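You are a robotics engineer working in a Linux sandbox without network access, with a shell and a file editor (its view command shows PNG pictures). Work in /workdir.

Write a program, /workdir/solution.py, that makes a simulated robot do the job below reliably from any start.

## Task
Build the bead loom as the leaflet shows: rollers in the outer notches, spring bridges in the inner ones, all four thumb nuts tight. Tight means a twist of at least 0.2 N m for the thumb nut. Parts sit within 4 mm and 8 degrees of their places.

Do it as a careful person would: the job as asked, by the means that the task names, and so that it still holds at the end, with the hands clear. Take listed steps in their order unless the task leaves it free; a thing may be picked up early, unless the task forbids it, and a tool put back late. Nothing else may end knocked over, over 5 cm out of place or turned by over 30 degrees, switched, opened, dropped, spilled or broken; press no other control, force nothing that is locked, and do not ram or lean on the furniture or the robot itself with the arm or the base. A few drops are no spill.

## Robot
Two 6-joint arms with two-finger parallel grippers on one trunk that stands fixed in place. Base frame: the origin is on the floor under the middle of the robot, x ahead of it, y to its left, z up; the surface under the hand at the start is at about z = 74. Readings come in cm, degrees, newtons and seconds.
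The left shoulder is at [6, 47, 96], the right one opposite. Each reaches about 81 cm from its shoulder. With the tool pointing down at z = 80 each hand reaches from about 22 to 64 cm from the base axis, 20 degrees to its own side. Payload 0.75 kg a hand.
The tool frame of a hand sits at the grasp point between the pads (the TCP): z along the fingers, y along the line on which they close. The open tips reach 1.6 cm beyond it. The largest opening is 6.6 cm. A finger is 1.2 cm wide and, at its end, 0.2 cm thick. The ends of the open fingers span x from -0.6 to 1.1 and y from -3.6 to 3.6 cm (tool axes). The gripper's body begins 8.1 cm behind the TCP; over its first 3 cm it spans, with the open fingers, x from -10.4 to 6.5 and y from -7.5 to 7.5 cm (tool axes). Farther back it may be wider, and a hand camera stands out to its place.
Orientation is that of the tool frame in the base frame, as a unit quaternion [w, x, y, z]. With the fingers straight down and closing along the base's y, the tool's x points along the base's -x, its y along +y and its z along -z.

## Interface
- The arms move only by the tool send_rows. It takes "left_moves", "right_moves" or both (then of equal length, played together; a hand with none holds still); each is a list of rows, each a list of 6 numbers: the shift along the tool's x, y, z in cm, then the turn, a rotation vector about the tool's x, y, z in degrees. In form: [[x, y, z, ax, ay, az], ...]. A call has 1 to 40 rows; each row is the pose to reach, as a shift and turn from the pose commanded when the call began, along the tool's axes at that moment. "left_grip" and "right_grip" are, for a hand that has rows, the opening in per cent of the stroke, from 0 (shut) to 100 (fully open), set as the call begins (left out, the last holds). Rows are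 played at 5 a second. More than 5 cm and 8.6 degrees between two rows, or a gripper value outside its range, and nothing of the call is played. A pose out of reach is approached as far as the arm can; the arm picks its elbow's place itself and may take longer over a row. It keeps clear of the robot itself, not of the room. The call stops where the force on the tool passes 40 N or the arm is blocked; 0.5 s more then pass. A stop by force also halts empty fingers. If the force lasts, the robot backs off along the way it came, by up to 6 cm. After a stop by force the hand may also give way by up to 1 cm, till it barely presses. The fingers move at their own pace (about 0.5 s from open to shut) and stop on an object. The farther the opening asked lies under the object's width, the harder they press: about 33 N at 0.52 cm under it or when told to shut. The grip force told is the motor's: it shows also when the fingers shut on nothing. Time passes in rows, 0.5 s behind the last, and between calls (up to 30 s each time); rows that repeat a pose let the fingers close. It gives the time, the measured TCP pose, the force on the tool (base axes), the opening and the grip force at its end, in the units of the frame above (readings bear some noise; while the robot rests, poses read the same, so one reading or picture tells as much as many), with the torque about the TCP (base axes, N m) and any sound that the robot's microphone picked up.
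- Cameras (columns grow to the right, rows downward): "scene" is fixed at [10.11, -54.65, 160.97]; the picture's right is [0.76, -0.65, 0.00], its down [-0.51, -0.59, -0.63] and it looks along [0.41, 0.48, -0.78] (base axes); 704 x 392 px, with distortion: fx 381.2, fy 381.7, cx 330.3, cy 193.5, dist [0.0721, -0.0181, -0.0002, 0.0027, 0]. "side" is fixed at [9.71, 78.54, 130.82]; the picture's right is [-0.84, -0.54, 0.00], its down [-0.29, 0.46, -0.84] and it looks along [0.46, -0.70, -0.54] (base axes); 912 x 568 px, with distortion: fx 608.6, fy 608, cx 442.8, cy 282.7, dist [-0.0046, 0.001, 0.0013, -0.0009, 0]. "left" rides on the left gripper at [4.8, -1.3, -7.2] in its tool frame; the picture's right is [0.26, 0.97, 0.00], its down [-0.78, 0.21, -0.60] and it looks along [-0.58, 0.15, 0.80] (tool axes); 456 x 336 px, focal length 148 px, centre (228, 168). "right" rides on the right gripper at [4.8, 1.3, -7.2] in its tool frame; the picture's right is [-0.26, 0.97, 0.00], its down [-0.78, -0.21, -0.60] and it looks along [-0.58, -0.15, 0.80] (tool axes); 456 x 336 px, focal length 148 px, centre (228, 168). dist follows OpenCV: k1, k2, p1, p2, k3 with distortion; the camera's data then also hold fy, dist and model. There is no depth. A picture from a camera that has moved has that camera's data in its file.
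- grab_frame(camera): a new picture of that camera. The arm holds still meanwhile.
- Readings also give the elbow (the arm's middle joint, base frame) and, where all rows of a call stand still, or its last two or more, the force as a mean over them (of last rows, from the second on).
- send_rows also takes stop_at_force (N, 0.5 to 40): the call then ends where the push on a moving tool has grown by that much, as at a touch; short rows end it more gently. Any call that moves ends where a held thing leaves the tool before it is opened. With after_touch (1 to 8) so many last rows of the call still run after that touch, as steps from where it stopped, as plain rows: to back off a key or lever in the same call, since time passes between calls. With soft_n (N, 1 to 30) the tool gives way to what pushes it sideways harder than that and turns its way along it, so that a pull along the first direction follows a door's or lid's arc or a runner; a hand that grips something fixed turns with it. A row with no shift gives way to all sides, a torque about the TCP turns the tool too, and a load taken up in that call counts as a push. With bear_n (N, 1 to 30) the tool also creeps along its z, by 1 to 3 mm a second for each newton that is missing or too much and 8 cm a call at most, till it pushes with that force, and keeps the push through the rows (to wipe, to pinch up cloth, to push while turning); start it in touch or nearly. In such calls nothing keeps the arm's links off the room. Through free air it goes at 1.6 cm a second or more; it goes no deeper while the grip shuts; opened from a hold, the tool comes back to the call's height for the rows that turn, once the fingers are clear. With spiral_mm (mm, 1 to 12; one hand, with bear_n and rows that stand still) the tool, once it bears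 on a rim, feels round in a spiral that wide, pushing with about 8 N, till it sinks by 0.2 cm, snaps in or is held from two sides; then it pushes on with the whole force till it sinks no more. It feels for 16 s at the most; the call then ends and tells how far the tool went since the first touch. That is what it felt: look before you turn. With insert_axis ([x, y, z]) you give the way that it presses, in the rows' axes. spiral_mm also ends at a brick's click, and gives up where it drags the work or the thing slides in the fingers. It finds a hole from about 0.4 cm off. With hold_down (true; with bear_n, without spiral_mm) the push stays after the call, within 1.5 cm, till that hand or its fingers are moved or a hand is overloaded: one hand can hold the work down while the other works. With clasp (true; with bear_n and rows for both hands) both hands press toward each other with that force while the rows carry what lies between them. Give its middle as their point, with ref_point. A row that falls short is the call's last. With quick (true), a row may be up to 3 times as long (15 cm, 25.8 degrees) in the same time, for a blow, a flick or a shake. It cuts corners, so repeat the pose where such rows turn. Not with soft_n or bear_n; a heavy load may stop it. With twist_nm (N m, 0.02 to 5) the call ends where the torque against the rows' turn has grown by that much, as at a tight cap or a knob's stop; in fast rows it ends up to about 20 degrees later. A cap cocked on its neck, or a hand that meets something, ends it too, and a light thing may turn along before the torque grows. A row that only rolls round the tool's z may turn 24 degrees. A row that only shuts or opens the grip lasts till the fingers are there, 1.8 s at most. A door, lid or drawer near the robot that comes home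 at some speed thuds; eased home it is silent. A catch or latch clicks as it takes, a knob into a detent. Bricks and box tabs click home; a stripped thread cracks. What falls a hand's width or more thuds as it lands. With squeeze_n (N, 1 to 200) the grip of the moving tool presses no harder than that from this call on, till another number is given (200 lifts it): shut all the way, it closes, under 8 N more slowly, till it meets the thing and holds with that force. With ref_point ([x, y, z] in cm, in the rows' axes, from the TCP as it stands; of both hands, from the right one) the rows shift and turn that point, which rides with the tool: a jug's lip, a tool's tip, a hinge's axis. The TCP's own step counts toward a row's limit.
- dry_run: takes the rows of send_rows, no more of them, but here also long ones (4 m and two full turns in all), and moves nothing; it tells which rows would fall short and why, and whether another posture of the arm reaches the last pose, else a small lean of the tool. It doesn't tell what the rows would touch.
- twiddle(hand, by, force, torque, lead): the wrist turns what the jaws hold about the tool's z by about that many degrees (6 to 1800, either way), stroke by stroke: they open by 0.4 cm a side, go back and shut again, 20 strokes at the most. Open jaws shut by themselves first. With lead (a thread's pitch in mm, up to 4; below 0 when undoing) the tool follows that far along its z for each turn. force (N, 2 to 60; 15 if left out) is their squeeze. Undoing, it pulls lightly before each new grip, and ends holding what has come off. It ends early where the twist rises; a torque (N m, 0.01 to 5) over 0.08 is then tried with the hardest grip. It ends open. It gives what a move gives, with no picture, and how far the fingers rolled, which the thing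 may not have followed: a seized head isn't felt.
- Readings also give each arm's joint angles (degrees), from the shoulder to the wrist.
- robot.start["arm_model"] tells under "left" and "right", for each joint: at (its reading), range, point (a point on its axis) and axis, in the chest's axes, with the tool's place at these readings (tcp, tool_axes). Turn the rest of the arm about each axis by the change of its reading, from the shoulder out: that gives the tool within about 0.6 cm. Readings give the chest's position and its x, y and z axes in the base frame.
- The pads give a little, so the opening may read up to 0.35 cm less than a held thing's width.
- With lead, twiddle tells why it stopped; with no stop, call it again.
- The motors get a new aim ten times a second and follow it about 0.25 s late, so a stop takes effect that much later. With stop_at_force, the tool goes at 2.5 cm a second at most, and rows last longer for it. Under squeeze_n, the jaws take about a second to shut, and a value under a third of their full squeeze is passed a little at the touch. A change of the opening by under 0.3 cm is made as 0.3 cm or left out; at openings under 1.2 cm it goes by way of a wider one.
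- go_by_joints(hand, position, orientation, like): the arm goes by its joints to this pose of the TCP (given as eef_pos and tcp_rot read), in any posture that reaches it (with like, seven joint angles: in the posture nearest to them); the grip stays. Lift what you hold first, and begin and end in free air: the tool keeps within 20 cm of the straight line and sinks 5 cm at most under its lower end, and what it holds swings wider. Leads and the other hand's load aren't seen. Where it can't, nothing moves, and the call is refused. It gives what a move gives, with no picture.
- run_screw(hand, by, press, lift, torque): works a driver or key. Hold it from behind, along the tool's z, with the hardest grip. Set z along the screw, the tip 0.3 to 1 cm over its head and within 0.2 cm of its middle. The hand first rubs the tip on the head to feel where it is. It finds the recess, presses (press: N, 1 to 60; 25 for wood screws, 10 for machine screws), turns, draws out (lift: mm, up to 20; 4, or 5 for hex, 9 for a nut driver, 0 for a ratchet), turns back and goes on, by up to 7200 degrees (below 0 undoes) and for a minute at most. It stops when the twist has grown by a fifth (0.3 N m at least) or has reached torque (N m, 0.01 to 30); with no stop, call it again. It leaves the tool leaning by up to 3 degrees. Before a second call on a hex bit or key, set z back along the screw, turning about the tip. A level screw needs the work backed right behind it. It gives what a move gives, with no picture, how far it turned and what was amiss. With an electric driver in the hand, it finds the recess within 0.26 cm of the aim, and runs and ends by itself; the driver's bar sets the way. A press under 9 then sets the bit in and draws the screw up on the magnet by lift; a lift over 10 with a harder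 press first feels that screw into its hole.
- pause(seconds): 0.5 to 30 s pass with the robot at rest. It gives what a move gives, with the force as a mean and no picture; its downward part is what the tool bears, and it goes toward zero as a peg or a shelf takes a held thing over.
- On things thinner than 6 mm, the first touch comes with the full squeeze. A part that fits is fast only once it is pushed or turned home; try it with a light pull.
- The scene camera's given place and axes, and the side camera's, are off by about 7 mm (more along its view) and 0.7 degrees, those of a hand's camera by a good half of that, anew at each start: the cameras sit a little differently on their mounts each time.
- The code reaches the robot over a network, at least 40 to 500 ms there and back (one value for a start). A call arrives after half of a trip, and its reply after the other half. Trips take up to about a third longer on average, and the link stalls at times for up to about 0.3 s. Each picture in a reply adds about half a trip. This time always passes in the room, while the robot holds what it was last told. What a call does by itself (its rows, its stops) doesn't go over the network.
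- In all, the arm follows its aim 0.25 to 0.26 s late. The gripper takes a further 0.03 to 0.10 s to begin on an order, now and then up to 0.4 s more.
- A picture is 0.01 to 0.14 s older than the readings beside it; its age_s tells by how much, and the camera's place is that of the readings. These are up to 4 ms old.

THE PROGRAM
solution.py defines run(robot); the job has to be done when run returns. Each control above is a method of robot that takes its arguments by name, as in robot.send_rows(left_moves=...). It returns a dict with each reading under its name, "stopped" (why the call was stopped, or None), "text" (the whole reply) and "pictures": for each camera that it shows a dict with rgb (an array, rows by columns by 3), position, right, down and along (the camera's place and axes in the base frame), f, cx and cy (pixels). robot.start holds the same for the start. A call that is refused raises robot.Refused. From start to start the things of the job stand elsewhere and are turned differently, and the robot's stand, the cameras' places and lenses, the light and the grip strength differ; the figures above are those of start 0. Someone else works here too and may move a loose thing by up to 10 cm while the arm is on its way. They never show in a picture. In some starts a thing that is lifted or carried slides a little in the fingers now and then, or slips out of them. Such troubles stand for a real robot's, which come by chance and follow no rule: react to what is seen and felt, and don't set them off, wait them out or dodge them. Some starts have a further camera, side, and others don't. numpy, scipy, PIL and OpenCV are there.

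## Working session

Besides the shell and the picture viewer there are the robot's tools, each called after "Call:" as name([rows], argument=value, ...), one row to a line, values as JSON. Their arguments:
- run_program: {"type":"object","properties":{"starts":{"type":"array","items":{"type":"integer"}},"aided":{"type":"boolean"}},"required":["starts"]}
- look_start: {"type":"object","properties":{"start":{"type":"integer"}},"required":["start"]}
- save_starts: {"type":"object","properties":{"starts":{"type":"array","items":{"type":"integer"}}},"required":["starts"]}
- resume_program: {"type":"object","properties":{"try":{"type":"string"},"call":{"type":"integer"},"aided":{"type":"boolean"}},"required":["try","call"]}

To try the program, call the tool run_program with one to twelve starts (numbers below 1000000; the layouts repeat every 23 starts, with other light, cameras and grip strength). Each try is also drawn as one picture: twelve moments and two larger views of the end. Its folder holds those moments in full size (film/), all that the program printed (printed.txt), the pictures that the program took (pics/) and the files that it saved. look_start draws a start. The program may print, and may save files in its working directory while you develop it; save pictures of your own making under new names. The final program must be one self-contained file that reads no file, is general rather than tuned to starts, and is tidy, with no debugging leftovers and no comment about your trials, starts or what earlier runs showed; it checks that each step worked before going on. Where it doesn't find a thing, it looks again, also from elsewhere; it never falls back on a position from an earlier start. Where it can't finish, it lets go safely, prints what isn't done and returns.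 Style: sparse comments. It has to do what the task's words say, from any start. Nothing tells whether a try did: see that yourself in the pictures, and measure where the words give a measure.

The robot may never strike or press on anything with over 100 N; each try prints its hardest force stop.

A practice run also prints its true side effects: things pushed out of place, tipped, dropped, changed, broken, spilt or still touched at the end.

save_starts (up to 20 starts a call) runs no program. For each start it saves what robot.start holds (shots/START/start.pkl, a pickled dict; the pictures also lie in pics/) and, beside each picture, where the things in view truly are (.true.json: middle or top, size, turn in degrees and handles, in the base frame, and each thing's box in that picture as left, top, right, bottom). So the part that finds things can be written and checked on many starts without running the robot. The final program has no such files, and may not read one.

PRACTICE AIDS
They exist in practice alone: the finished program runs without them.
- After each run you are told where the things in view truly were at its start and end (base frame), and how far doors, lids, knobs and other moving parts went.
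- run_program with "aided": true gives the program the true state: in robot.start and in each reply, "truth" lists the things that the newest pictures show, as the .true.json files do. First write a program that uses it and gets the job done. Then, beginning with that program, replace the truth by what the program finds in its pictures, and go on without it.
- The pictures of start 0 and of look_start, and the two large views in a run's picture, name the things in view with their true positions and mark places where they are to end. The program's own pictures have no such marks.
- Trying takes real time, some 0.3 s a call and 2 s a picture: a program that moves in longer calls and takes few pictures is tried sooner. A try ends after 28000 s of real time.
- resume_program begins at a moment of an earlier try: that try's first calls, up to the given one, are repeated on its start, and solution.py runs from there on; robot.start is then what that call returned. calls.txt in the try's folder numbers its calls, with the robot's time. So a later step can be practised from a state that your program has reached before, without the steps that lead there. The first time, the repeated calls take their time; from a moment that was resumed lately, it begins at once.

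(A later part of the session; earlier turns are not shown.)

```bash
cd /workdir && cat src/g_plan.py src/h_motion.py
```

```text
# ---------------------------------------------------------------- grasps

HANDOVER = 70


@functools.lru_cache(64)
def hand_points(opening):
    """Points on the fingers and the gripper's body, each with the room that it needs."""
    rings = np.vstack([finger(opening, s, (0, 0.4, 0.8, 1.3, 1.9, 2.6, 3.3, 4.1, 5.0)) for s in SIGNS]).reshape(-1, 4, 3)
    fingers = np.vstack([(1 - t) * rings + t * np.roll(rings, 1, 1) for t in (0, 1 / 3, 2 / 3)]).reshape(-1, 3)
    knuckles = grid(np.linspace(-2.5, 3, 5), [s * (opening / 2 + y) for s in SIGNS for y in (0.7, 2.4)], [-4.5, -6.3])
    body = [grid(np.linspace(-3, 3, 5), np.linspace(-7.5, 7.5, 11), [-8.1]), grid([-3, 3], [-7.5, 7.5], [-11]),
            grid(np.linspace(-10.4, -4, 5), np.linspace(-3, 3, 5), [-8.1]), grid([-10.4], [-3, 3], [-12]),
            grid([4.5, 6.5], np.linspace(-3, 3, 5), [-7.0]), grid([-4, 0, 4], [-4, 0, 4], [-15, -20, -24])]
    P = np.vstack([fingers] + [b.reshape(-1, 3) for b in [knuckles] + body])
    return P, np.clip(0.1 + 0.07 * (TIP[2] - P[:, 2]), 0, 0.7)


def hand_gap(A, a_opening, B, b_opening):
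    """The spare room between two hands."""
    (P, p_need), (Q, q_need) = hand_points(a_opening), hand_points(b_opening)
    return (cdist(apply(A, P), apply(B, Q)) - 3 * (p_need[:, None] + q_need)).min()


class Grasp:
    """The tool's pose on a part before and after the fingers have squared it up, and how awkward that is."""

    def __init__(self, T, hold, width, opening, cost):
        self.T, self.hold, self.width, self.opening, self.cost = T, hold, width, min(opening, OPEN), cost


def pinches(kind):
    """Closing axis, width, play of the open jaws, the fingertips' places, and cost of each way to pinch a part."""
    if kind == 'cheek':
        yield Y, 1.8, 1.6, [(0, 0, 3.0)], 0
        yield Y, 1.8, 1.4, [(x, 0, z) for x in (-1.8, 1.8) for z in (2.2, 3.2)] + [(0, 0, 3.9), (0, 0, 1.6)], 6
        yield Z, SEAT_Z, 1.3, [(x, y, SEAT_Z / 2) for x in (-0.6, 0.6) for y in (-0.3, 0.3)], 5
    elif kind == 'roller':
        yield Y, 2.2, 1.2, [(0, 0, -0.25)], 0
        yield Y, 2.2, 1.0, [(x, 0, -0.25) for x in (-2, -1, 1, 2)], 6
    elif kind == 'bridge':
        yield Y, 1.2, 1.4, [(0, 0, 1.2)], 0
        yield Y, 1.2, 1.0, [(x, 0, 1.3) for x in (-2, -1, 1, 2)], 6
        yield Z, 2.9, 1.2, [(x, y, 1.45) for x in (-2.2, 2.2) for y in (-0.3, 0.3)], 5
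    elif kind == 'bar':
        yield Y, 1.8, 1.3, [(0, 0, 0.25), (0, 0, 0.85)], 0
        yield Y, 1.8, 0.9, [(x, 0, z) for x in (-1.2, 0, 1.2) for z in (0.4, 0.7)], 6
        yield X, 5.8, 0.8, [(0, y, 0.55) for y in (-0.3, 0.3)], 10
    else:
        for yaw in range(0, 180, 15):
            yield heading(yaw), 2.54, 1.2, [(0, 0, 0.55)], 0
            yield heading(yaw), 2.54, 0.9, [(0, 0, 0.9)], 6


@functools.cache
def grasps(kind):
    out, tip = [], TIP if kind != 'nut' else np.array([0.1, 0, TIP[2]])
    skews = [(s, pose(R=rot(X * s)) @ pose(-tip)) for s in ((0, -12, 12, -24, 24) if kind != 'nut' else (0, -12, 12))]
    for axis, width, play, points, cost in pinches(kind):
        for pitch, sign in itertools.product(range(0, 360, 10), SIGNS):
            A = frame(sign * axis, rot(axis * pitch) @ (Y if axis[2] else Z))
            for point, (skew, S) in itertools.product(points, skews):
                depth = ((point - SHAPES[kind].filling) @ A[:, 2]).max()
                if depth > 0.4 and (abs(skew) < 20 or width < 2.5):
                    out.append(Grasp(pose(point, A) @ S, pose(point - A @ tip, A), width,
                                     width + play + 0.04 * abs(skew), cost + 1.0 * abs(skew)))
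    return out


def symmetries(kind):
    """The turns after which a part looks the same."""
    turns = [rot(Z * t) for t in range(0, 360, 15 if kind == 'nut' else 180)]
    if kind == 'bar':
        turns += [R @ UPSIDE_DOWN for R in turns]
    return [pose(SHAPES[kind].middle - R @ SHAPES[kind].middle, R) for R in turns]


def tilt(T):
    return np.degrees(np.arccos(np.clip(-T[..., 2, 2], -1, 1)))


def crowding(scene, T, opening, part, part_pose):
    """The cost of the little room that the hand has at this pose and on its way down to it."""
    P, need = hand_points(opening)
    P = apply(T, P)
    P, need = np.vstack([P, P + 1.5 * Z, P + 4 * Z]), np.tile(need, 3)
    own = part.shape.distance(apply(inv(part_pose), P)) + 0.15
    spare = (np.minimum(scene.room(P, part), own) - need).min()
    return np.inf if spare < -0.25 else 100 * max(0.1 - spare, 0) + 6 * max(0.6 - spare, 0)


class Place:
    """Where a part may be put: a seat, a spot from which it can be taken anew, or the other hand's grasp."""

    def __init__(self, T, cost=0, seat=None, grasp=None):
        self.T, self.cost, self.seat, self.grasp = T, cost, seat, grasp

    def costs(self, arm, holds):
        """What it costs an arm to put a part here in each of these holds."""
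        costs = awkwardness(arm, self.T @ holds, 55, 0.3)
        if self.seat:
            over = awkwardness(arm, shifted(self.T, (self.seat.hurdles[0][0] + 0.8) * Z) @ holds, 50, 0.3)
            costs = np.maximum(costs, over) + 0.06 * np.maximum(tilt(self.T @ holds) - 15, 0) ** 2
        return self.cost + costs


def awkwardness(arm, T, most_tilt, most_bank):
    """The costs of tool poses; inf where the tool, or the line on which it closes, is too far out of level."""
    costs, ok = np.full(len(T), np.inf), (tilt(T) <= most_tilt) & (np.abs(T[:, 2, 1]) < most_bank)
    if ok.any():
        costs[ok] = arm.strain(T[ok]) + 0.2 * tilt(T[ok]) + 0.004 * tilt(T[ok]) ** 2
    return costs


def putting(arm, places, holds):
    return np.array([p.costs(arm, holds) for p in places]).reshape(len(places), len(holds))


def onward(arm, kind, poses, places):
    """Roughly what it would cost an arm to take a part from each of these poses to one of the places."""
    holds = np.array([g.hold for g in grasps(kind) if g.cost < 6])
    ends = putting(arm, places, holds).min(0, initial=np.inf)
    holds, ends = holds[ends < np.inf], ends[ends < np.inf]
    return np.array([(awkwardness(arm, T @ holds, 55, 0.1) + ends).min(initial=np.inf) for T in poses])


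def takings(arm, part, failures):
    """The grasps in which an arm can take a part, their costs, and the tool's poses on the part."""
    if part.on is arm:
        return [arm.grasp], np.zeros(1), inv(part.T)[None]
    options = grasps(part.kind)
    A = part.T @ np.array([g.T for g in options])
    costs = awkwardness(arm, A, 64, 0.65) + [g.cost for g in options]
    for T in failures:
        costs += 15 * (np.abs(A - T).max((1, 2)) < 0.6)
    keep = np.flatnonzero(costs < np.inf)
    return [options[i] for i in keep], costs[keep], np.array([options[i].hold for i in keep]).reshape(-1, 4, 4)


def best_plan(scene, arm, part, places, failures):
    """The cheapest grasp that both takes a part and puts it in one of these places: cost, grasp, place."""
    options, first, holds = takings(arm, part, failures)
    costs = first + putting(arm, places, holds)
    best, at_source, budget = (np.inf, None, None), {}, 600
    for k in np.argsort(costs, axis=None):
        i, j = divmod(k, len(options))
        place, g, cost = places[i], options[j], costs[i, j]
        if cost >= best[0] or budget < 0:
            break
        if g not in at_source:
            at_source[g] = 0 if part.on is arm else crowding(scene, part.T @ g.T, g.opening, part, part.T)
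            budget -= 0.25
        if cost + at_source[g] < best[0]:
            cost += at_source[g] + crowding(scene, place.T @ holds[j], g.width + 0.7, part, place.T)
            best, budget = min(best, (cost, g, place), key=lambda o: o[0]), budget - 1
    return best


def best_meeting(giver, hold, opening, taker, kind):
    """The cost and the place in the air at which the other hand takes a held part by its sides, from its top."""
    best = (np.inf, None)
    for g in grasps(kind):
        if abs(g.T[2, 1]) > 0.01 or g.T[2, 2] > -0.8 or g.cost > 6 or g.T[:3, 2] @ hold[:3, 2] > 0.501:
            continue
        spare = hand_gap(hold, opening, g.T, g.opening)
        cost = 0.3 * tilt(g.T) + 25 * max(0.5 - spare, 0)
        if spare > -1.5 and cost < best[0]:
            axes = frame(hold[:3, 2] - g.T[:3, 2], hold[:3, 2] + g.T[:3, 2])
            turns = [rot(v) @ frame(-giver.side * Y, -Z) @ axes.T for v in itertools.product((-15, 0, 15), (0, -20, -40), [0])]
            H = np.array([pose([x, y, TABLE + 17], R) for R in turns for x in (36, 42) for y in (-6, 0, 6)])
            costs = cost + giver.strain(H @ hold) + taker.strain(H @ g.T) + taker.strain(H @ g.T @ pose(-6 * Z))
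            if costs.min() < best[0]:
                best = (costs.min(), Place(H[costs.argmin()], grasp=g))
    return best


def best_handover(scene, giver, taker, part, failures, best):
    """Improves on the best plan so far, if it can, by passing a part that isn't upright to the other hand."""
    options, first, holds = takings(giver, part, failures)
    first, budget = np.where(tilt(holds) > 55, first, np.inf), 30
    for j in np.argsort(first)[:400]:
        g = options[j]
        cost = HANDOVER + first[j] + (0 if part.on is giver else crowding(scene, part.T @ g.T, g.opening, part, part.T))
        if cost < best[0] and budget:
            more, place = best_meeting(giver, holds[j], g.opening, taker, part.kind)
            best, budget = min(best, (cost + more, g, place), key=lambda o: o[0]), budget - 1
    return best


# ---------------------------------------------------------------- moving the arms

class Arm(Chain):
    """Moves the tool to true poses, leading each joint's command through its friction."""

    FRICTION = np.array([0.14, 0.76, 0.3, 0.1, 0.1, 0.1])

    def __init__(self, link, name):
        super().__init__(link.state, name)
        self.link, self.sag, self.fix = link, np.zeros(6), np.zeros(6)
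        self.held = self.grasp = self.origin = None
        self.lose_track()

    def read(self, what):
        return self.link.state[f'{self.name}_{what}']

    def reading(self):
        return reading_of(self.link.state, self.name)

    def tool(self):
        T = self.true(self.reading())
        return screw(T, self.fix, T[:3, 3])

    def wanted(self, T):
        return self.aim(screw(T, -self.fix, T[:3, 3]))

    def home(self):
        return pose([32, 40 * self.side, 98], downward(0))

    def within_reach(self, T):
        toward = unit((self.shoulder - T[:3, 3]) * [1, 1, 0])
        for _ in range(80):
            if self.joints(self.wanted(T))[2] >= self.LIMITS[0, 2] - 4:
                break
            T = shifted(T, 0.25 * toward)
        return T

    def error(self, T, point=TIP):
        return apply(self.tool(), point) - apply(T, point)

    def settle(self, T, within, point=TIP, tries=3):
        """Goes to a pose, and again till this point of the tool is that near its place across."""
        for _ in range(tries):
            self.go(T, pace=1.0, hold=0)
            error = self.error(T, point)
            if np.hypot(*error[:2]) < within and abs(error[2]) < 0.25:
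                break

    def rise(self, height, pace=1.5, **options):
        return self.go(self.within_reach(shifted(self.tool(), height * Z)), pace=pace, hold=0, **options)

    def grip(self, opening):
        self.stay(1, **self.jaws(opening))

    def jaws(self, opening):
        return {} if opening is None else {self.name + '_grip': float(np.clip(100 * opening / OPEN, 0, 100))}

    def stay(self, rows, **options):
        reply = self.link.call('send_rows', **{self.name + '_moves': [[0.0] * 6] * rows}, **options)
        if reply['stopped'] or 'bear_n' in options:
            self.lose_track()
        return reply

    def twist(self):
        """The torque against a clockwise roll."""
        return -self.reading()[:3, 2] @ self.read('wrist_torque')

    def roll(self, by, step, sink=0.0, hold=0, **options):
        """Turns the tool about its own axis in rows of this many degrees, sinking along it."""
        n = int(abs(by) / step) + 1
        rows = [[0, 0, float(sink * t), 0, 0, float(by * t)] for t in np.minimum(np.arange(1, n + hold + 1) / n, 1)]
        reply = self.link.call('send_rows', **{self.name + '_moves': rows}, **options)
        self.command = self.joints(self.forward(self.command) @ pose(sink * Z, rot(Z * by)))
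        if reply['stopped']:
            self.lose_track()
        return reply

    def line(self, A, B, pace):
        """Poses from A to B, easing in and out, with the wrist rolling the way that it can."""
        first, last = self.joints(A)[5], self.joints(B)[5]
        span = max(np.linalg.norm(B[:3, 3] - A[:3, 3]) / pace, angle(A[:3, 2], B[:3, 2]) / 6, abs(last - first) / 6)
        n = int(span + 1) + 2 * (span > 2)
        speed = np.minimum(np.minimum(np.arange(n), np.arange(n)[::-1]) + 1, 3)
        poses = [A]
        for t in np.cumsum(speed) / speed.sum():
            T = (1 - t) * A + t * B
            T = pose(T[:3, 3], frame(poses[-1][:3, 1], T[:3, 2]))
            roll = (1 - t) * first + t * last - self.joints(T)[5]
            poses.append(T @ pose(R=rot(Z * roll)))
        return poses[1:]

    def go(self, *targets, pace=3.5, grip=None, **options):
        """Goes through these true poses in straight lines."""
        path = [self.reading()]
        for T in targets:
            path += self.line(path[-1], self.wanted(T), pace)
        return self.link.play({self: path}, **self.jaws(grip), **options)

    def commands(self, path):
        """The joint commands that take the arm along these readings."""
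        q, out = self.joints(np.array(path)), [self.command]
        for before, want in zip(q, q[1:]):
            self.lead = np.clip(self.lead + (want - before) * self.FRICTION / 0.1, -self.FRICTION, self.FRICTION)
            step = want + self.lead + self.sag - out[-1]
            shift, turn = gap(self.forward(out[-1]), self.forward(out[-1] + step))
            n = int(max(shift / 4.6, turn / 8.0)) + 1
            out += list(out[-1] + np.outer(np.arange(1, n + 1) / n, step))
        return out

    def arrive(self, origin, command, free):
        """Learns from where the arm has come to rest how its joints stick and, in free air, how they sag."""
        now, before = self.joints(self.reading()), self.joints(origin)
        rest, way = command - self.sag - now, now - before
        moved = (np.abs(self.lead) == self.FRICTION) & ((np.abs(way) > 1) | (way * np.sign(self.lead) > 0.12))
        self.command, self.lead = command, np.where(moved, self.lead, np.clip(rest, -self.FRICTION, self.FRICTION))
        if free:
            self.sag = self.sag + (rest - self.lead) * (1.0 if self.lost or np.abs(way).max() > 12 else 0.45)
            self.lost = False

    def lose_track(self):
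        """After a call in which the robot chose the command itself."""
        self.command, self.lead, self.lost = self.joints(self.reading()) + self.sag, np.zeros(6), True


class Link:
    """The robot, with its latest readings."""

    def __init__(self, robot):
        self.robot, self.state = robot, dict(robot.start)

    def call(self, control, **arguments):
        try:
            reply = getattr(self.robot, control)(**arguments)
        except self.robot.Refused as refusal:
            raise Trouble(f'the robot refused a call: {refusal}') from refusal
        self.state.update(reply)
        return reply

    def play(self, paths, hold=1, free=True, **options):
        """Takes each arm along its path of readings; free says that the tools end touching nothing."""
        courses = {arm: arm.commands(path) for arm, path in paths.items()}
        length = max(map(len, courses.values())) + hold
        for i in range(0, length - 1, 40):
            for arm, course in courses.items():
                origin, *poses = map(arm.forward, (course + course[-1:] * length)[:length][i:i + 41])
                steps = [inv(origin) @ T for T in poses]
                options[arm.name + '_moves'] = [np.r_[T[:3, 3], rotvec(T)].tolist() for T in steps]
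            reply = self.call('send_rows', **options)
            if reply['stopped']:
                for arm in paths:
                    arm.lose_track()
                return reply
        for arm, path in paths.items():
            arm.arrive(path[0], courses[arm][-1], free)
        return reply
```

```bash
cd /workdir && cat src/i_job.py
```

```text
# ---------------------------------------------------------------- looking, reaching, taking

# x, y (on the arm's own side), z, heading (outward) and forward tilt of the views that survey the table
SURVEY = [(30, 40, 97, 0, 0), (34, 24, 92, 65, 0), (33, 50, 92, 70, 0), (46, 42, 93, 75, 0), (53, 42, 94, 0, 20),
          (44, 36, 92, -10, 8), (50, 28, 93, -90, 0), (44, 15, 92, -90, 10), (36, 8, 92, -25, 10), (33, 20, 90, -10, 0)]
SAFE = TABLE + STUD_TOP + 1.8


class Worker:
    """The two arms with what they know of the table."""

    def __init__(self, robot):
        self.link, self.segment = Link(robot), Segmenter(WEIGHTS)
        self.arms = [Arm(self.link, name) for name in ('left', 'right')]
        self.scene, self.failures, self.random = None, [], np.random.default_rng(0)

    def other(self, arm):
        return self.arms[arm is self.arms[0]]

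    def nearest_arm(self, point):
        return min(self.arms, key=lambda a: a.stretch(point))

    def picture(self, arm):
        picture = self.link.call('grab_frame', camera=arm.name)['pictures'][arm.name]
        if arm.mount is None:
            arm.mount = given_mount(picture, arm.reading())
        return View(picture, arm, arm.reading(), arm.read('opening'), self.segment(picture['rgb']))

    def viewpoint(self, arm, x, y, z, yaw, lean):
        """A survey pose; while parts are missing, each time a somewhat different one."""
        T = pose([x, arm.side * y, z + 3 * bool(self.scene and y < 30)], downward(arm.side * yaw) @ rot(Y * -lean))
        for _ in range(20 if self.scene and any(map(self.scene.lacks, COUNTS)) else 0):
            other = screw(T, self.random.uniform(-1, 1, 6) * [5, 6, 1.5, 6, 6, 30], T[:3, 3])
            if arm.strain(other) < 12 and self.scene.room(apply(other, hand_points(OPEN)[0])).min() > 6:
                return other
        return T

    def survey(self):
        views = self.scene.views if self.scene else []
        views.clear()
        for arm in self.arms:
            self.park(arm)
        for arm in self.arms:
            own, arm.fix = [], np.zeros(6)
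            for row in SURVEY:
                arm.go(self.viewpoint(arm, *row), grip=OPEN)
                own.append(self.picture(arm))
            arm.go(arm.home())
            if not self.scene:
                arm.mount = find_mount(own, arm.mount)
            views += own
        self.scene = Scene(views, self.scene)

    def look(self, arm, trust=0.12, need_base=True):
        if arm.held:
            self.check_grip(arm)
        view = self.picture(arm)
        if arm.held:
            refit_held(arm.held, view, trust)
        if self.scene.update(view):
            arm.fix = offset(arm.true(view.reading), view.tool)
        elif need_base:
            raise Trouble('the base is not where it was')
        return view

    def check_grip(self, arm):
        if arm.read('opening') < 0.35:
            part, arm.held = arm.held, None
            self.scene.parts.remove(part)
            raise Trouble(f'the {part.kind} has slipped out')

    def move(self, arm, *targets, **options):
        reply = arm.go(*targets, **options)
        if arm.held:
            self.check_grip(arm)
        if reply['stopped']:
            raise Trouble('the hand was stopped: ' + reply['stopped'])

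    def travel(self, arm, T, grip=None):
        """Takes the hand to a pose: straight where the way is clear, else over the top of everything."""
        P, need = hand_points(max(grip or 0, arm.read('opening')))
        if arm.held:
            P = np.vstack([P, apply(arm.held.T, arm.held.shape.edges[::4, :3])])
            need = np.r_[need, np.full(len(P) - len(need), 0.3)]
        A = arm.tool()

        def raised(B):
            return arm.within_reach(shifted(B, Z * max(SAFE - apply(B, P)[:, 2].min(), 0)))

        def spare(stops):
            poses = [B for a, b in zip(stops, stops[1:]) for B in arm.line(a, b, 2)]
            return (self.scene.room(np.vstack([apply(B, P) for B in poses])).reshape(len(poses), -1) - need).min()

        if spare([A, T]) > (0.6 if gap(A, T)[0] < 8 else 4):
            stops = [T]
        else:
            stops = [raised(A), raised(T)]
            back = raised(pose(0.5 * (A + T)[:3, 3] * [0, 1, 1] + [38, 0, 2], downward(-20 * arm.side)))
            if spare(stops) < min(0, spare([stops[0], back, stops[1]]) - 1):
                stops.insert(1, back)
            stops.append(T)
        stops = [b for a, b in zip([A] + stops, stops) if b is stops[-1] or max(gap(a, b)) > 0.3]
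        if grip is not None and len(stops) > 1:
            self.move(arm, stops.pop(0), hold=0)
        if gap(A, T)[0] > 12:
            arm.fix = np.zeros(6)
        self.move(arm, *stops, grip=grip, pace=2.5 if arm.held else 3.5)

    def park(self, arm):
        if not self.scene:
            arm.go(arm.home(), grip=OPEN)
        elif gap(arm.tool(), arm.home())[0] > 3:
            self.travel(arm, arm.home(), None if arm.held else OPEN)

    def overlook(self, arm, T):
        """Looks at the place of a grasp from just over it."""
        P, need = hand_points(OPEN)
        spot = arm.within_reach(shifted(T, 3 * Z - 4 * T[:3, 2]))
        while (self.scene.room(apply(spot, P)) - need).min() < 0.6 and spot[2, 3] < SAFE + 4:
            spot = arm.within_reach(shifted(spot, Z))
        self.travel(arm, spot, OPEN)
        return self.look(arm)

    def inspect(self, arm, part, T):
        view = self.overlook(arm, T)
        if part not in self.scene.parts:
            raise Trouble(f'the {part.kind} is no longer where it was')
        self.scene.parts.remove(part)
        body, (_, fill, edges) = self.scene.locate(part.kind, part.centre(), [view], part.T)
        if fill < 0.5 or edges < 0.3:
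            raise Trouble(f'the {part.kind} does not look as it should')
        part.T = body.T
        self.scene.parts.append(part)

    def descend(self, arm, T, opening, height):
        """Lowers the open fingers to a grasp from this high over it."""
        self.travel(arm, arm.within_reach(shifted(T, (height + 1) * Z)), opening)
        arm.settle(shifted(T, height * Z), 0.15)
        self.move(arm, T, pace=0.8)
        if abs(arm.error(T)[2]) > 0.12 or np.linalg.norm(arm.error(T)) > 0.22:
            self.move(arm, T, free=abs(arm.error(T)[2]) < 0.3)
        if arm.error(T)[2] > 0.5:
            raise Trouble('the fingers do not get down')

    def close_on(self, arm, part, g):
        for again in (True, False):
            missed = inv(part.pose() @ g.T) @ arm.tool()
            arm.grip(0)
            if -0.45 < arm.read('opening') - g.width < 0.3:
                break
            wide = arm.read('opening') > g.width
            arm.grip(g.opening)
            if not (wide and again):
                raise Trouble(f'the fingers did not close on the {part.kind}')
            arm.rise(0.25)
        part.T = inv(shifted(g.hold, g.hold[:3, :3] @ (missed[:3, 3] * [1, 0, 1])))
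        part.on, arm.held, arm.grasp = arm, part, g

    def take(self, arm, part, g):
        T = part.T @ g.T
        self.failures.append(T)
        arm.origin = part.T
        self.descend(arm, T, g.opening, min(part.centre()[2] + part.shape.middle[2] - apply(T, TIP)[2] + 0.7, 3))
        self.close_on(arm, part, g)
        arm.rise(3)
        self.check_grip(arm)
        self.failures.pop()

    def release(self, arm, play=0.8):
        part, arm.held = arm.held, None
        part.T, part.on = part.pose(), None
        arm.grip(arm.read('opening') + play)
        return part

    def set_down(self, arm, T):
        part = arm.held
        self.travel(arm, arm.within_reach(shifted(T @ inv(part.T), 2.5 * Z)))
        self.look(arm, 0.06, need_base=False)
        A = T @ inv(part.T)
        self.move(arm, shifted(A, 0.5 * Z), pace=1)
        self.move(arm, shifted(A, -0.2 * Z), pace=0.3, free=False)
        self.release(arm, 1.0)
        part.T = self.scene.resting(part.kind, T[:3, :3], part.centre())
        arm.rise(4)

    def hand_over(self, giver, place):
        part, taker, g = giver.held, self.other(giver), place.grasp
        self.park(taker)
        self.travel(giver, place.T @ inv(part.T))
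        self.move(giver, place.T @ inv(part.T))
        seen = Body(part.kind, part.pose())
        self.travel(taker, seen.T @ g.T @ pose(-12 * Z), OPEN)
        for back, spread, reaches in ((6, 0.8, [16, 12, 9, 6, 4, 3, 2]), (3.5, 0.3, [7, 5, 3, 2])):
            self.move(taker, seen.T @ g.T @ pose(-back * Z), pace=1.5)
            view = self.picture(taker)
            view.tool = taker.tool()
            adjust([view], [seen], {seen: (seen.T, [spread] * 3 + [4 * spread] * 3, np.eye(3))}, reaches, play=0)
            found, length = view.support(seen, [])
            if found < 0.3 * length:
                raise Trouble(f'the other hand does not see the {part.kind}')
        self.move(taker, seen.T @ g.T, pace=0.8, grip=g.opening + 0.6)
        taker.settle(seen.T @ g.T, 0.2, tries=2)
        self.check_grip(giver)
        self.close_on(taker, seen, g)
        part.on, part.T, taker.held, giver.held = taker, seen.T, part, None
        taker.origin = giver.origin
        giver.grip(giver.read('opening') + 1.4)
        giver.go(giver.tool() @ pose(-7 * Z), pace=1.2)
        self.park(giver)
        self.look(taker, 0)
```

```bash
cd /workdir && cat src/j_build.py
```

```text
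# ---------------------------------------------------------------- the job

STUDS = np.array([(s * STUD_X, t * STUD_Y, 0) for s in SIGNS for t in SIGNS])
BAR_Z = POCKET + SEAT_Z
NUT_Z = BAR_Z + 1.1
# The heights over its seat at which a part may catch on its way down, each with the turn that takes it past.
HURDLES = {'cheek': [(STUD_TOP - POCKET, 0), (PLATE - POCKET, 0)], 'roller': [(1.45, 0), (0.5, 0)],
           'bridge': [(SEAT_Z - NOTCH_Z, 0)], 'bar': [(STUD_TOP - BAR_Z, 0), (1.6, 6), (0.67, -3)],
           'nut': [(STUD_TOP - NUT_Z, 0)]}
THREAD, PITCH = 0.63, 0.1
NUT_GRIP, NUT_OPENING, STROKE = 8.4, 3.5, 324
# heading and length of a shift, and a turn
WIGGLE = [(0, 0, 3), (0, 0, -3), (90, 0.2, 2), (0, 0.25, -2), (270, 0.2, 2), (180, 0.25, -2), (90, 0.1, 0)]


class Seat:
    """A part's place on the base."""

    def __init__(self, kind, x, y, z):
        self.kind, self.hurdles, self.rest = kind, HURDLES[kind], THREAD * (kind == 'nut')
        self.part, self.threaded, self.tight = None, False, False
        self.T = pose((x, y, z), rot(Z * 90 * (y == 0)))


def all_seats():
    return ([Seat('cheek', x, y, POCKET) for x, y, _ in STUDS]
            + [Seat('roller', s * (STUD_X + NOTCH_X), 0, POCKET + NOTCH_Z + 0.39) for s in SIGNS]
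            + [Seat('bridge', s * (STUD_X - NOTCH_X), 0, POCKET + NOTCH_Z) for s in SIGNS]
            + [Seat('bar', x, y, BAR_Z) for x, y, _ in STUDS]
            + [Seat('nut', x, y, NUT_Z) for x, y, _ in STUDS])


def on_table(states, P):
    """Points of the base, for each of its states (x, y, yaw)."""
    x, y, yaw = (states[..., i, None] for i in range(3))
    flat = x + 1j * y + np.exp(1j * np.radians(yaw)) * (P[:, 0] + 1j * P[:, 1])
    return np.stack([flat.real, flat.imag, TABLE + P[:, 2] + 0 * x], -1)


class Job(Worker):
    def __init__(self, robot):
        super().__init__(robot)
        self.seats, self.detours, self.base_moves = all_seats(), 0, 0

    # ---- bringing the base within reach

    def base_state(self):
        return np.r_[self.scene.base.T[:2, 3], rotvec(self.scene.base.T)[2]]

    def base_stretch(self, states):
        P = on_table(states, STUDS + 12 * Z)
        return np.min([arm.stretch(P) for arm in self.arms], 0).max(-1)

    def base_is_placed(self):
        now = self.base_state()
        lenient = bool(self.scene.seated()) or self.base_moves > 2
        return (self.base_stretch(now) < 57.3 + 1.7 * lenient and abs(abs(now[2]) - 90) < 25 + 15 * lenient
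                and now[0] > self.scene.front + 4)

    def base_route(self):
        """States of the base that lead to where each arm reaches one end, brushing as little as can be."""
        scene, now = self.scene, self.base_state()
        G = grid(*AREA, TABLE + np.array([0.6, 1.6])).reshape(-1, 3)
        taken = (scene.room(G, scene.base) < 0.1).reshape(len(AREA[0]), -1, 2).any(2)
        field = CELL * (ndimage.distance_transform_edt(~taken) - ndimage.distance_transform_edt(taken))
        rim = scene.base.shape.edges[scene.base.shape.edges[:, 2] == 0][::3]

        def clash(states):
            cells = (on_table(states, rim)[..., :2] - G[0, :2]) / CELL
            room = ndimage.map_coordinates(field, np.moveaxis(cells, -1, 0), order=1, mode='nearest').min(-1)
            return 2 * np.maximum(1.5 - room, 0) ** 2 + np.maximum(scene.front + 8 - states[..., 0], 0) ** 2

        def path(vias, goal, n):
            t = np.linspace(0, 1, n)[:, None]
            return (1 - t) ** 2 * now + 2 * t * (1 - t) * vias[..., None, :] + t ** 2 * goal

        routes = []
        for yaw in (-270, -90, 90, 270):
            if abs(yaw - now[2]) < 110:
                goals = grid(np.arange(26, 46.0), np.arange(-14, 15.0), yaw + np.arange(-10, 11, 5)).reshape(-1, 3)
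                costs = (2 * clash(goals) + np.maximum(self.base_stretch(goals) - 54, 0) ** 2
                         + np.linalg.norm((goals - now) * [0.1, 0.1, 0.01], axis=1) + 0.05 * np.abs(goals[:, 2] - yaw))
                goal = goals[costs.argmin()]
                bends = grid(*[np.arange(-12, 13, 2)] * 2, np.linspace(-0.5, 0.5, 5) * (goal - now)[2]).reshape(-1, 3)
                vias = (now + goal) / 2 + bends
                clashes = clash(path(vias, goal, 16))
                costs = clashes.max(1) + clashes.mean(1) + np.linalg.norm(bends * [0.1, 0.1, 0.01], axis=1)
                n = int(np.linalg.norm((goal - now) * [1.5, 1.5, 0.4]) + np.abs(bends[costs.argmin(), :2]).sum()) + 4
                routes.append((costs.min() + 0.03 * abs(yaw - now[2]), path(vias[costs.argmin()], goal, n)))
        return min(routes, key=lambda r: r[0])[1]

    def handles(self, arm, route):
        """Ways for an arm to hold a stud along a route: how far it gets, cost, which stud, the tool's poses."""
        base, start, out = self.scene.base, self.scene.base.T, []
        P, need = hand_points(3.2)
        for k, stud in enumerate(STUDS):
            tops = [b.T[2, 3] + (0.9 if b.kind == 'nut' else b.shape.high[2] + 0.4) for b in self.scene.seated()
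                    if np.hypot(*(b.T[:3, 3] - stud)[:2]) < 1]
            points = on_table(route, (stud + max(tops + [3.8]) * Z)[None])[:, 0]
            radial = np.degrees(np.arctan2(*(points[len(route) // 2] - arm.shoulder)[1::-1]))
            for swing, lean in itertools.product((-30, 0, 30), (10, 25, 40, 50)):
                R = downward(radial + swing) @ rot(Y * -lean)
                poses = np.array([pose(p - R @ (TIP - 0.01 * lean * Z), R) for p in points])
                strain, reached = arm.strain(poses), 0
                for i in list(range(0, len(route) - 1, 4)) + [len(route) - 1]:
                    base.T = pose([*route[i, :2], TABLE], rot(Z * route[i, 2]))
                    if np.isinf(strain[i]) or (self.scene.room(apply(poses[i], P)) - need).min() < 0.1:
                        break
                    reached = i
                base.T = start
                if reached:
                    out.append((reached, strain[:reached + 1].max() + 0.1 * abs(lean - 25) + 0.05 * abs(swing), k, poses))
        return out

    def move_base(self):
        """Slides the base with a stud in each hand, or in one where only one arm reaches it."""
        route, self.base_moves = self.base_route(), self.base_moves + 1
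        choices = [self.handles(arm, route) for arm in self.arms]
        best = (np.inf, {})
        for pair in itertools.product(*choices):
            (a_end, a_cost, a_stud, A), (b_end, b_cost, b_stud, B) = pair
            cost = a_cost + b_cost - 0.5 * np.linalg.norm(STUDS[a_stud] - STUDS[b_stud])
            ends = range(min(a_end, b_end), 0, -4) if a_stud != b_stud else ()
            if ends and cost - 100 * ends[0] / len(route) < best[0]:
                clear = [hand_gap(A[i], 3.2, B[i], 3.2) > 1 for i in range(0, ends[0] + 4, 4) if i < len(route)]
                end = ends[0] if all(clear) else 4 * (clear.index(False) - 1)
                if end > 0 and cost - 100 * end / len(route) < best[0]:
                    best = (cost - 100 * end / len(route), dict(zip(self.arms, (A[:end + 1], B[:end + 1]))))
        if not best[1]:
            singles = [(cost - end, arm, poses[:min(end, 10) + 1]) for arm, options in zip(self.arms, choices)
                       for end, cost, _, poses in options]
            if not singles:
                raise Trouble('no hand gets at the base')
            best = (0, dict([min(singles, key=lambda o: o[0])[1:]]))
        holds, planned = best[1], self.scene.base.T
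        for arm, poses in holds.items():
            self.travel(arm, arm.within_reach(shifted(poses[0], 7 * Z - 3 * poses[0][:3, 2])), OPEN)
            self.look(arm)
            shift = apply(self.scene.base.T @ inv(planned), apply(poses[0], TIP)) - apply(poses[0], TIP)
            self.move(arm, arm.within_reach(shifted(poses[0], shift + 6 * Z)), hold=0, grip=3.6)
            self.move(arm, shifted(poses[0], shift), pace=1.5)
            arm.grip(0)
            if arm.read('opening') < 0.25:
                raise Trouble('the fingers did not close on the stud')
        paths = {arm: [arm.reading()] + [arm.wanted(shifted(T, arm.error(poses[0]))) for T in poses[1:]]
                 for arm, poses in holds.items()}
        self.link.play(paths, free=False)
        for arm in holds:
            arm.grip(arm.read('opening') + 1.6)
        for arm in list(holds)[::-1]:
            arm.rise(7)
            arm.go(arm.home(), grip=OPEN)
        self.survey()

    # ---- choosing what to do next

    def open_seats(self, kind):
        return [seat for seat in self.seats if seat.kind == kind and not seat.part]

    def owner(self, seat):
        return self.nearest_arm(apply(self.scene.base.T, seat.T[:3, 3]))

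    def seat_places(self, arm, kind):
        return [Place(self.scene.base.T @ seat.T @ S, 35 * (self.owner(seat) is not arm), seat)
                for seat in self.open_seats(kind) for S in symmetries(kind)]

    def spare_places(self, arm, part):
        """Spots where a part can be put so as to be taken better, by an arm that has a seat left for it."""
        kind, scene = part.kind, self.scene
        takers = {self.owner(seat) for seat in self.open_seats(kind)} or {arm}
        spots = scene.free_spots(part.shape.high[0] + 0.3, part)
        if not len(spots):
            return []
        costs = (np.maximum(np.min([a.stretch(spots + 4 * Z) for a in takers], 0) - 52, 0) ** 2
                 + np.maximum(arm.stretch(spots + 4 * Z) - 52, 0) ** 2 + 2 * np.maximum(scene.front + 14 - spots[:, 0], 0)
                 + 0.05 * np.linalg.norm(spots - part.centre(), axis=1) + np.maximum(6 - scene.clutter(spots + 9 * Z) / 2, 0)
                 + 3 * (spots[:, 2] == TABLE) + 40 * (spots[:, 2] > TABLE + MAT) + 10 * self.detours
                 + self.random.uniform(0, 3 * self.detours, len(spots)))
        chosen = []
        for _ in range(5):
            chosen.append((spots[costs.argmin()], costs.min()))
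            costs[np.linalg.norm(spots - chosen[-1][0], axis=1) < 7] += 1000
        places = []
        for rest in STAGES[kind]:
            turns = symmetries(kind)[::6 if kind == 'nut' else 1][:1 if rest is UPRIGHT and kind != 'bar' else 4]
            poses = [scene.resting(kind, rot(Z * yaw) @ rest, spot) for spot, _ in chosen for yaw in range(0, 360, 30)]
            ahead = np.min([onward(a, kind, poses, places if rest is ON_SIDE else self.seat_places(a, kind))
                            for a in takers], 0)
            ahead = np.minimum(ahead, 150) if rest is UPRIGHT else ahead + 15
            places += [Place(T @ S, 45 + chosen[i // 12][1] + ahead[i]) for i, T in enumerate(poses) for S in turns
                       if ahead[i] < np.inf]
        return places

    def plan(self, arm, part, enough=50):
        best = best_plan(self.scene, arm, part, self.seat_places(arm, part.kind), self.failures)
        if best[0] > enough and takings(arm, part, [])[0]:
            places = [place for place in self.spare_places(arm, part) if place.cost < best[0]]
            best = min(best, best_plan(self.scene, arm, part, places, self.failures), key=lambda o: o[0])
        if best[0] > max(enough, HANDOVER):
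            best = best_handover(self.scene, arm, self.other(arm), part, self.failures, best)
        return best

    def fit_part(self, kind):
        """Takes the handiest loose part of this kind to a seat, or a step nearer to one."""
        parts = [b for b in self.scene.loose() if b.kind == kind]
        if not parts:
            raise Trouble(f'no loose {kind} is in sight')
        for enough in (np.inf, 50):
            (cost, g, place), arm, part = min(((self.plan(a, b, enough), a, b) for a in self.arms for b in parts),
                                              key=lambda o: o[0][0])
            if cost <= 50:
                break
        if not g:
            raise Trouble(f'there is no way to take a {kind}')
        self.park(self.other(arm))
        self.inspect(arm, part, part.T @ g.T)
        _, g, place = self.plan(arm, part)
        if not g:
            raise Trouble(f'there is no way to take the {kind}')
        self.take(arm, part, g)
        self.look(arm, 0)
        self.deliver(arm)

    def deliver(self, arm):
        _, _, place = self.plan(arm, arm.held, 70)
        if not place:
            raise Trouble(f'there is nowhere to put the {arm.held.kind}')
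        if place.seat:
            self.insert(arm, place.seat, inv(self.scene.base.T) @ place.T)
            self.detours = 0
        elif place.grasp:
            self.hand_over(arm, place)
            self.deliver(self.other(arm))
        else:
            self.set_down(arm, place.T)
            self.detours += 1
```

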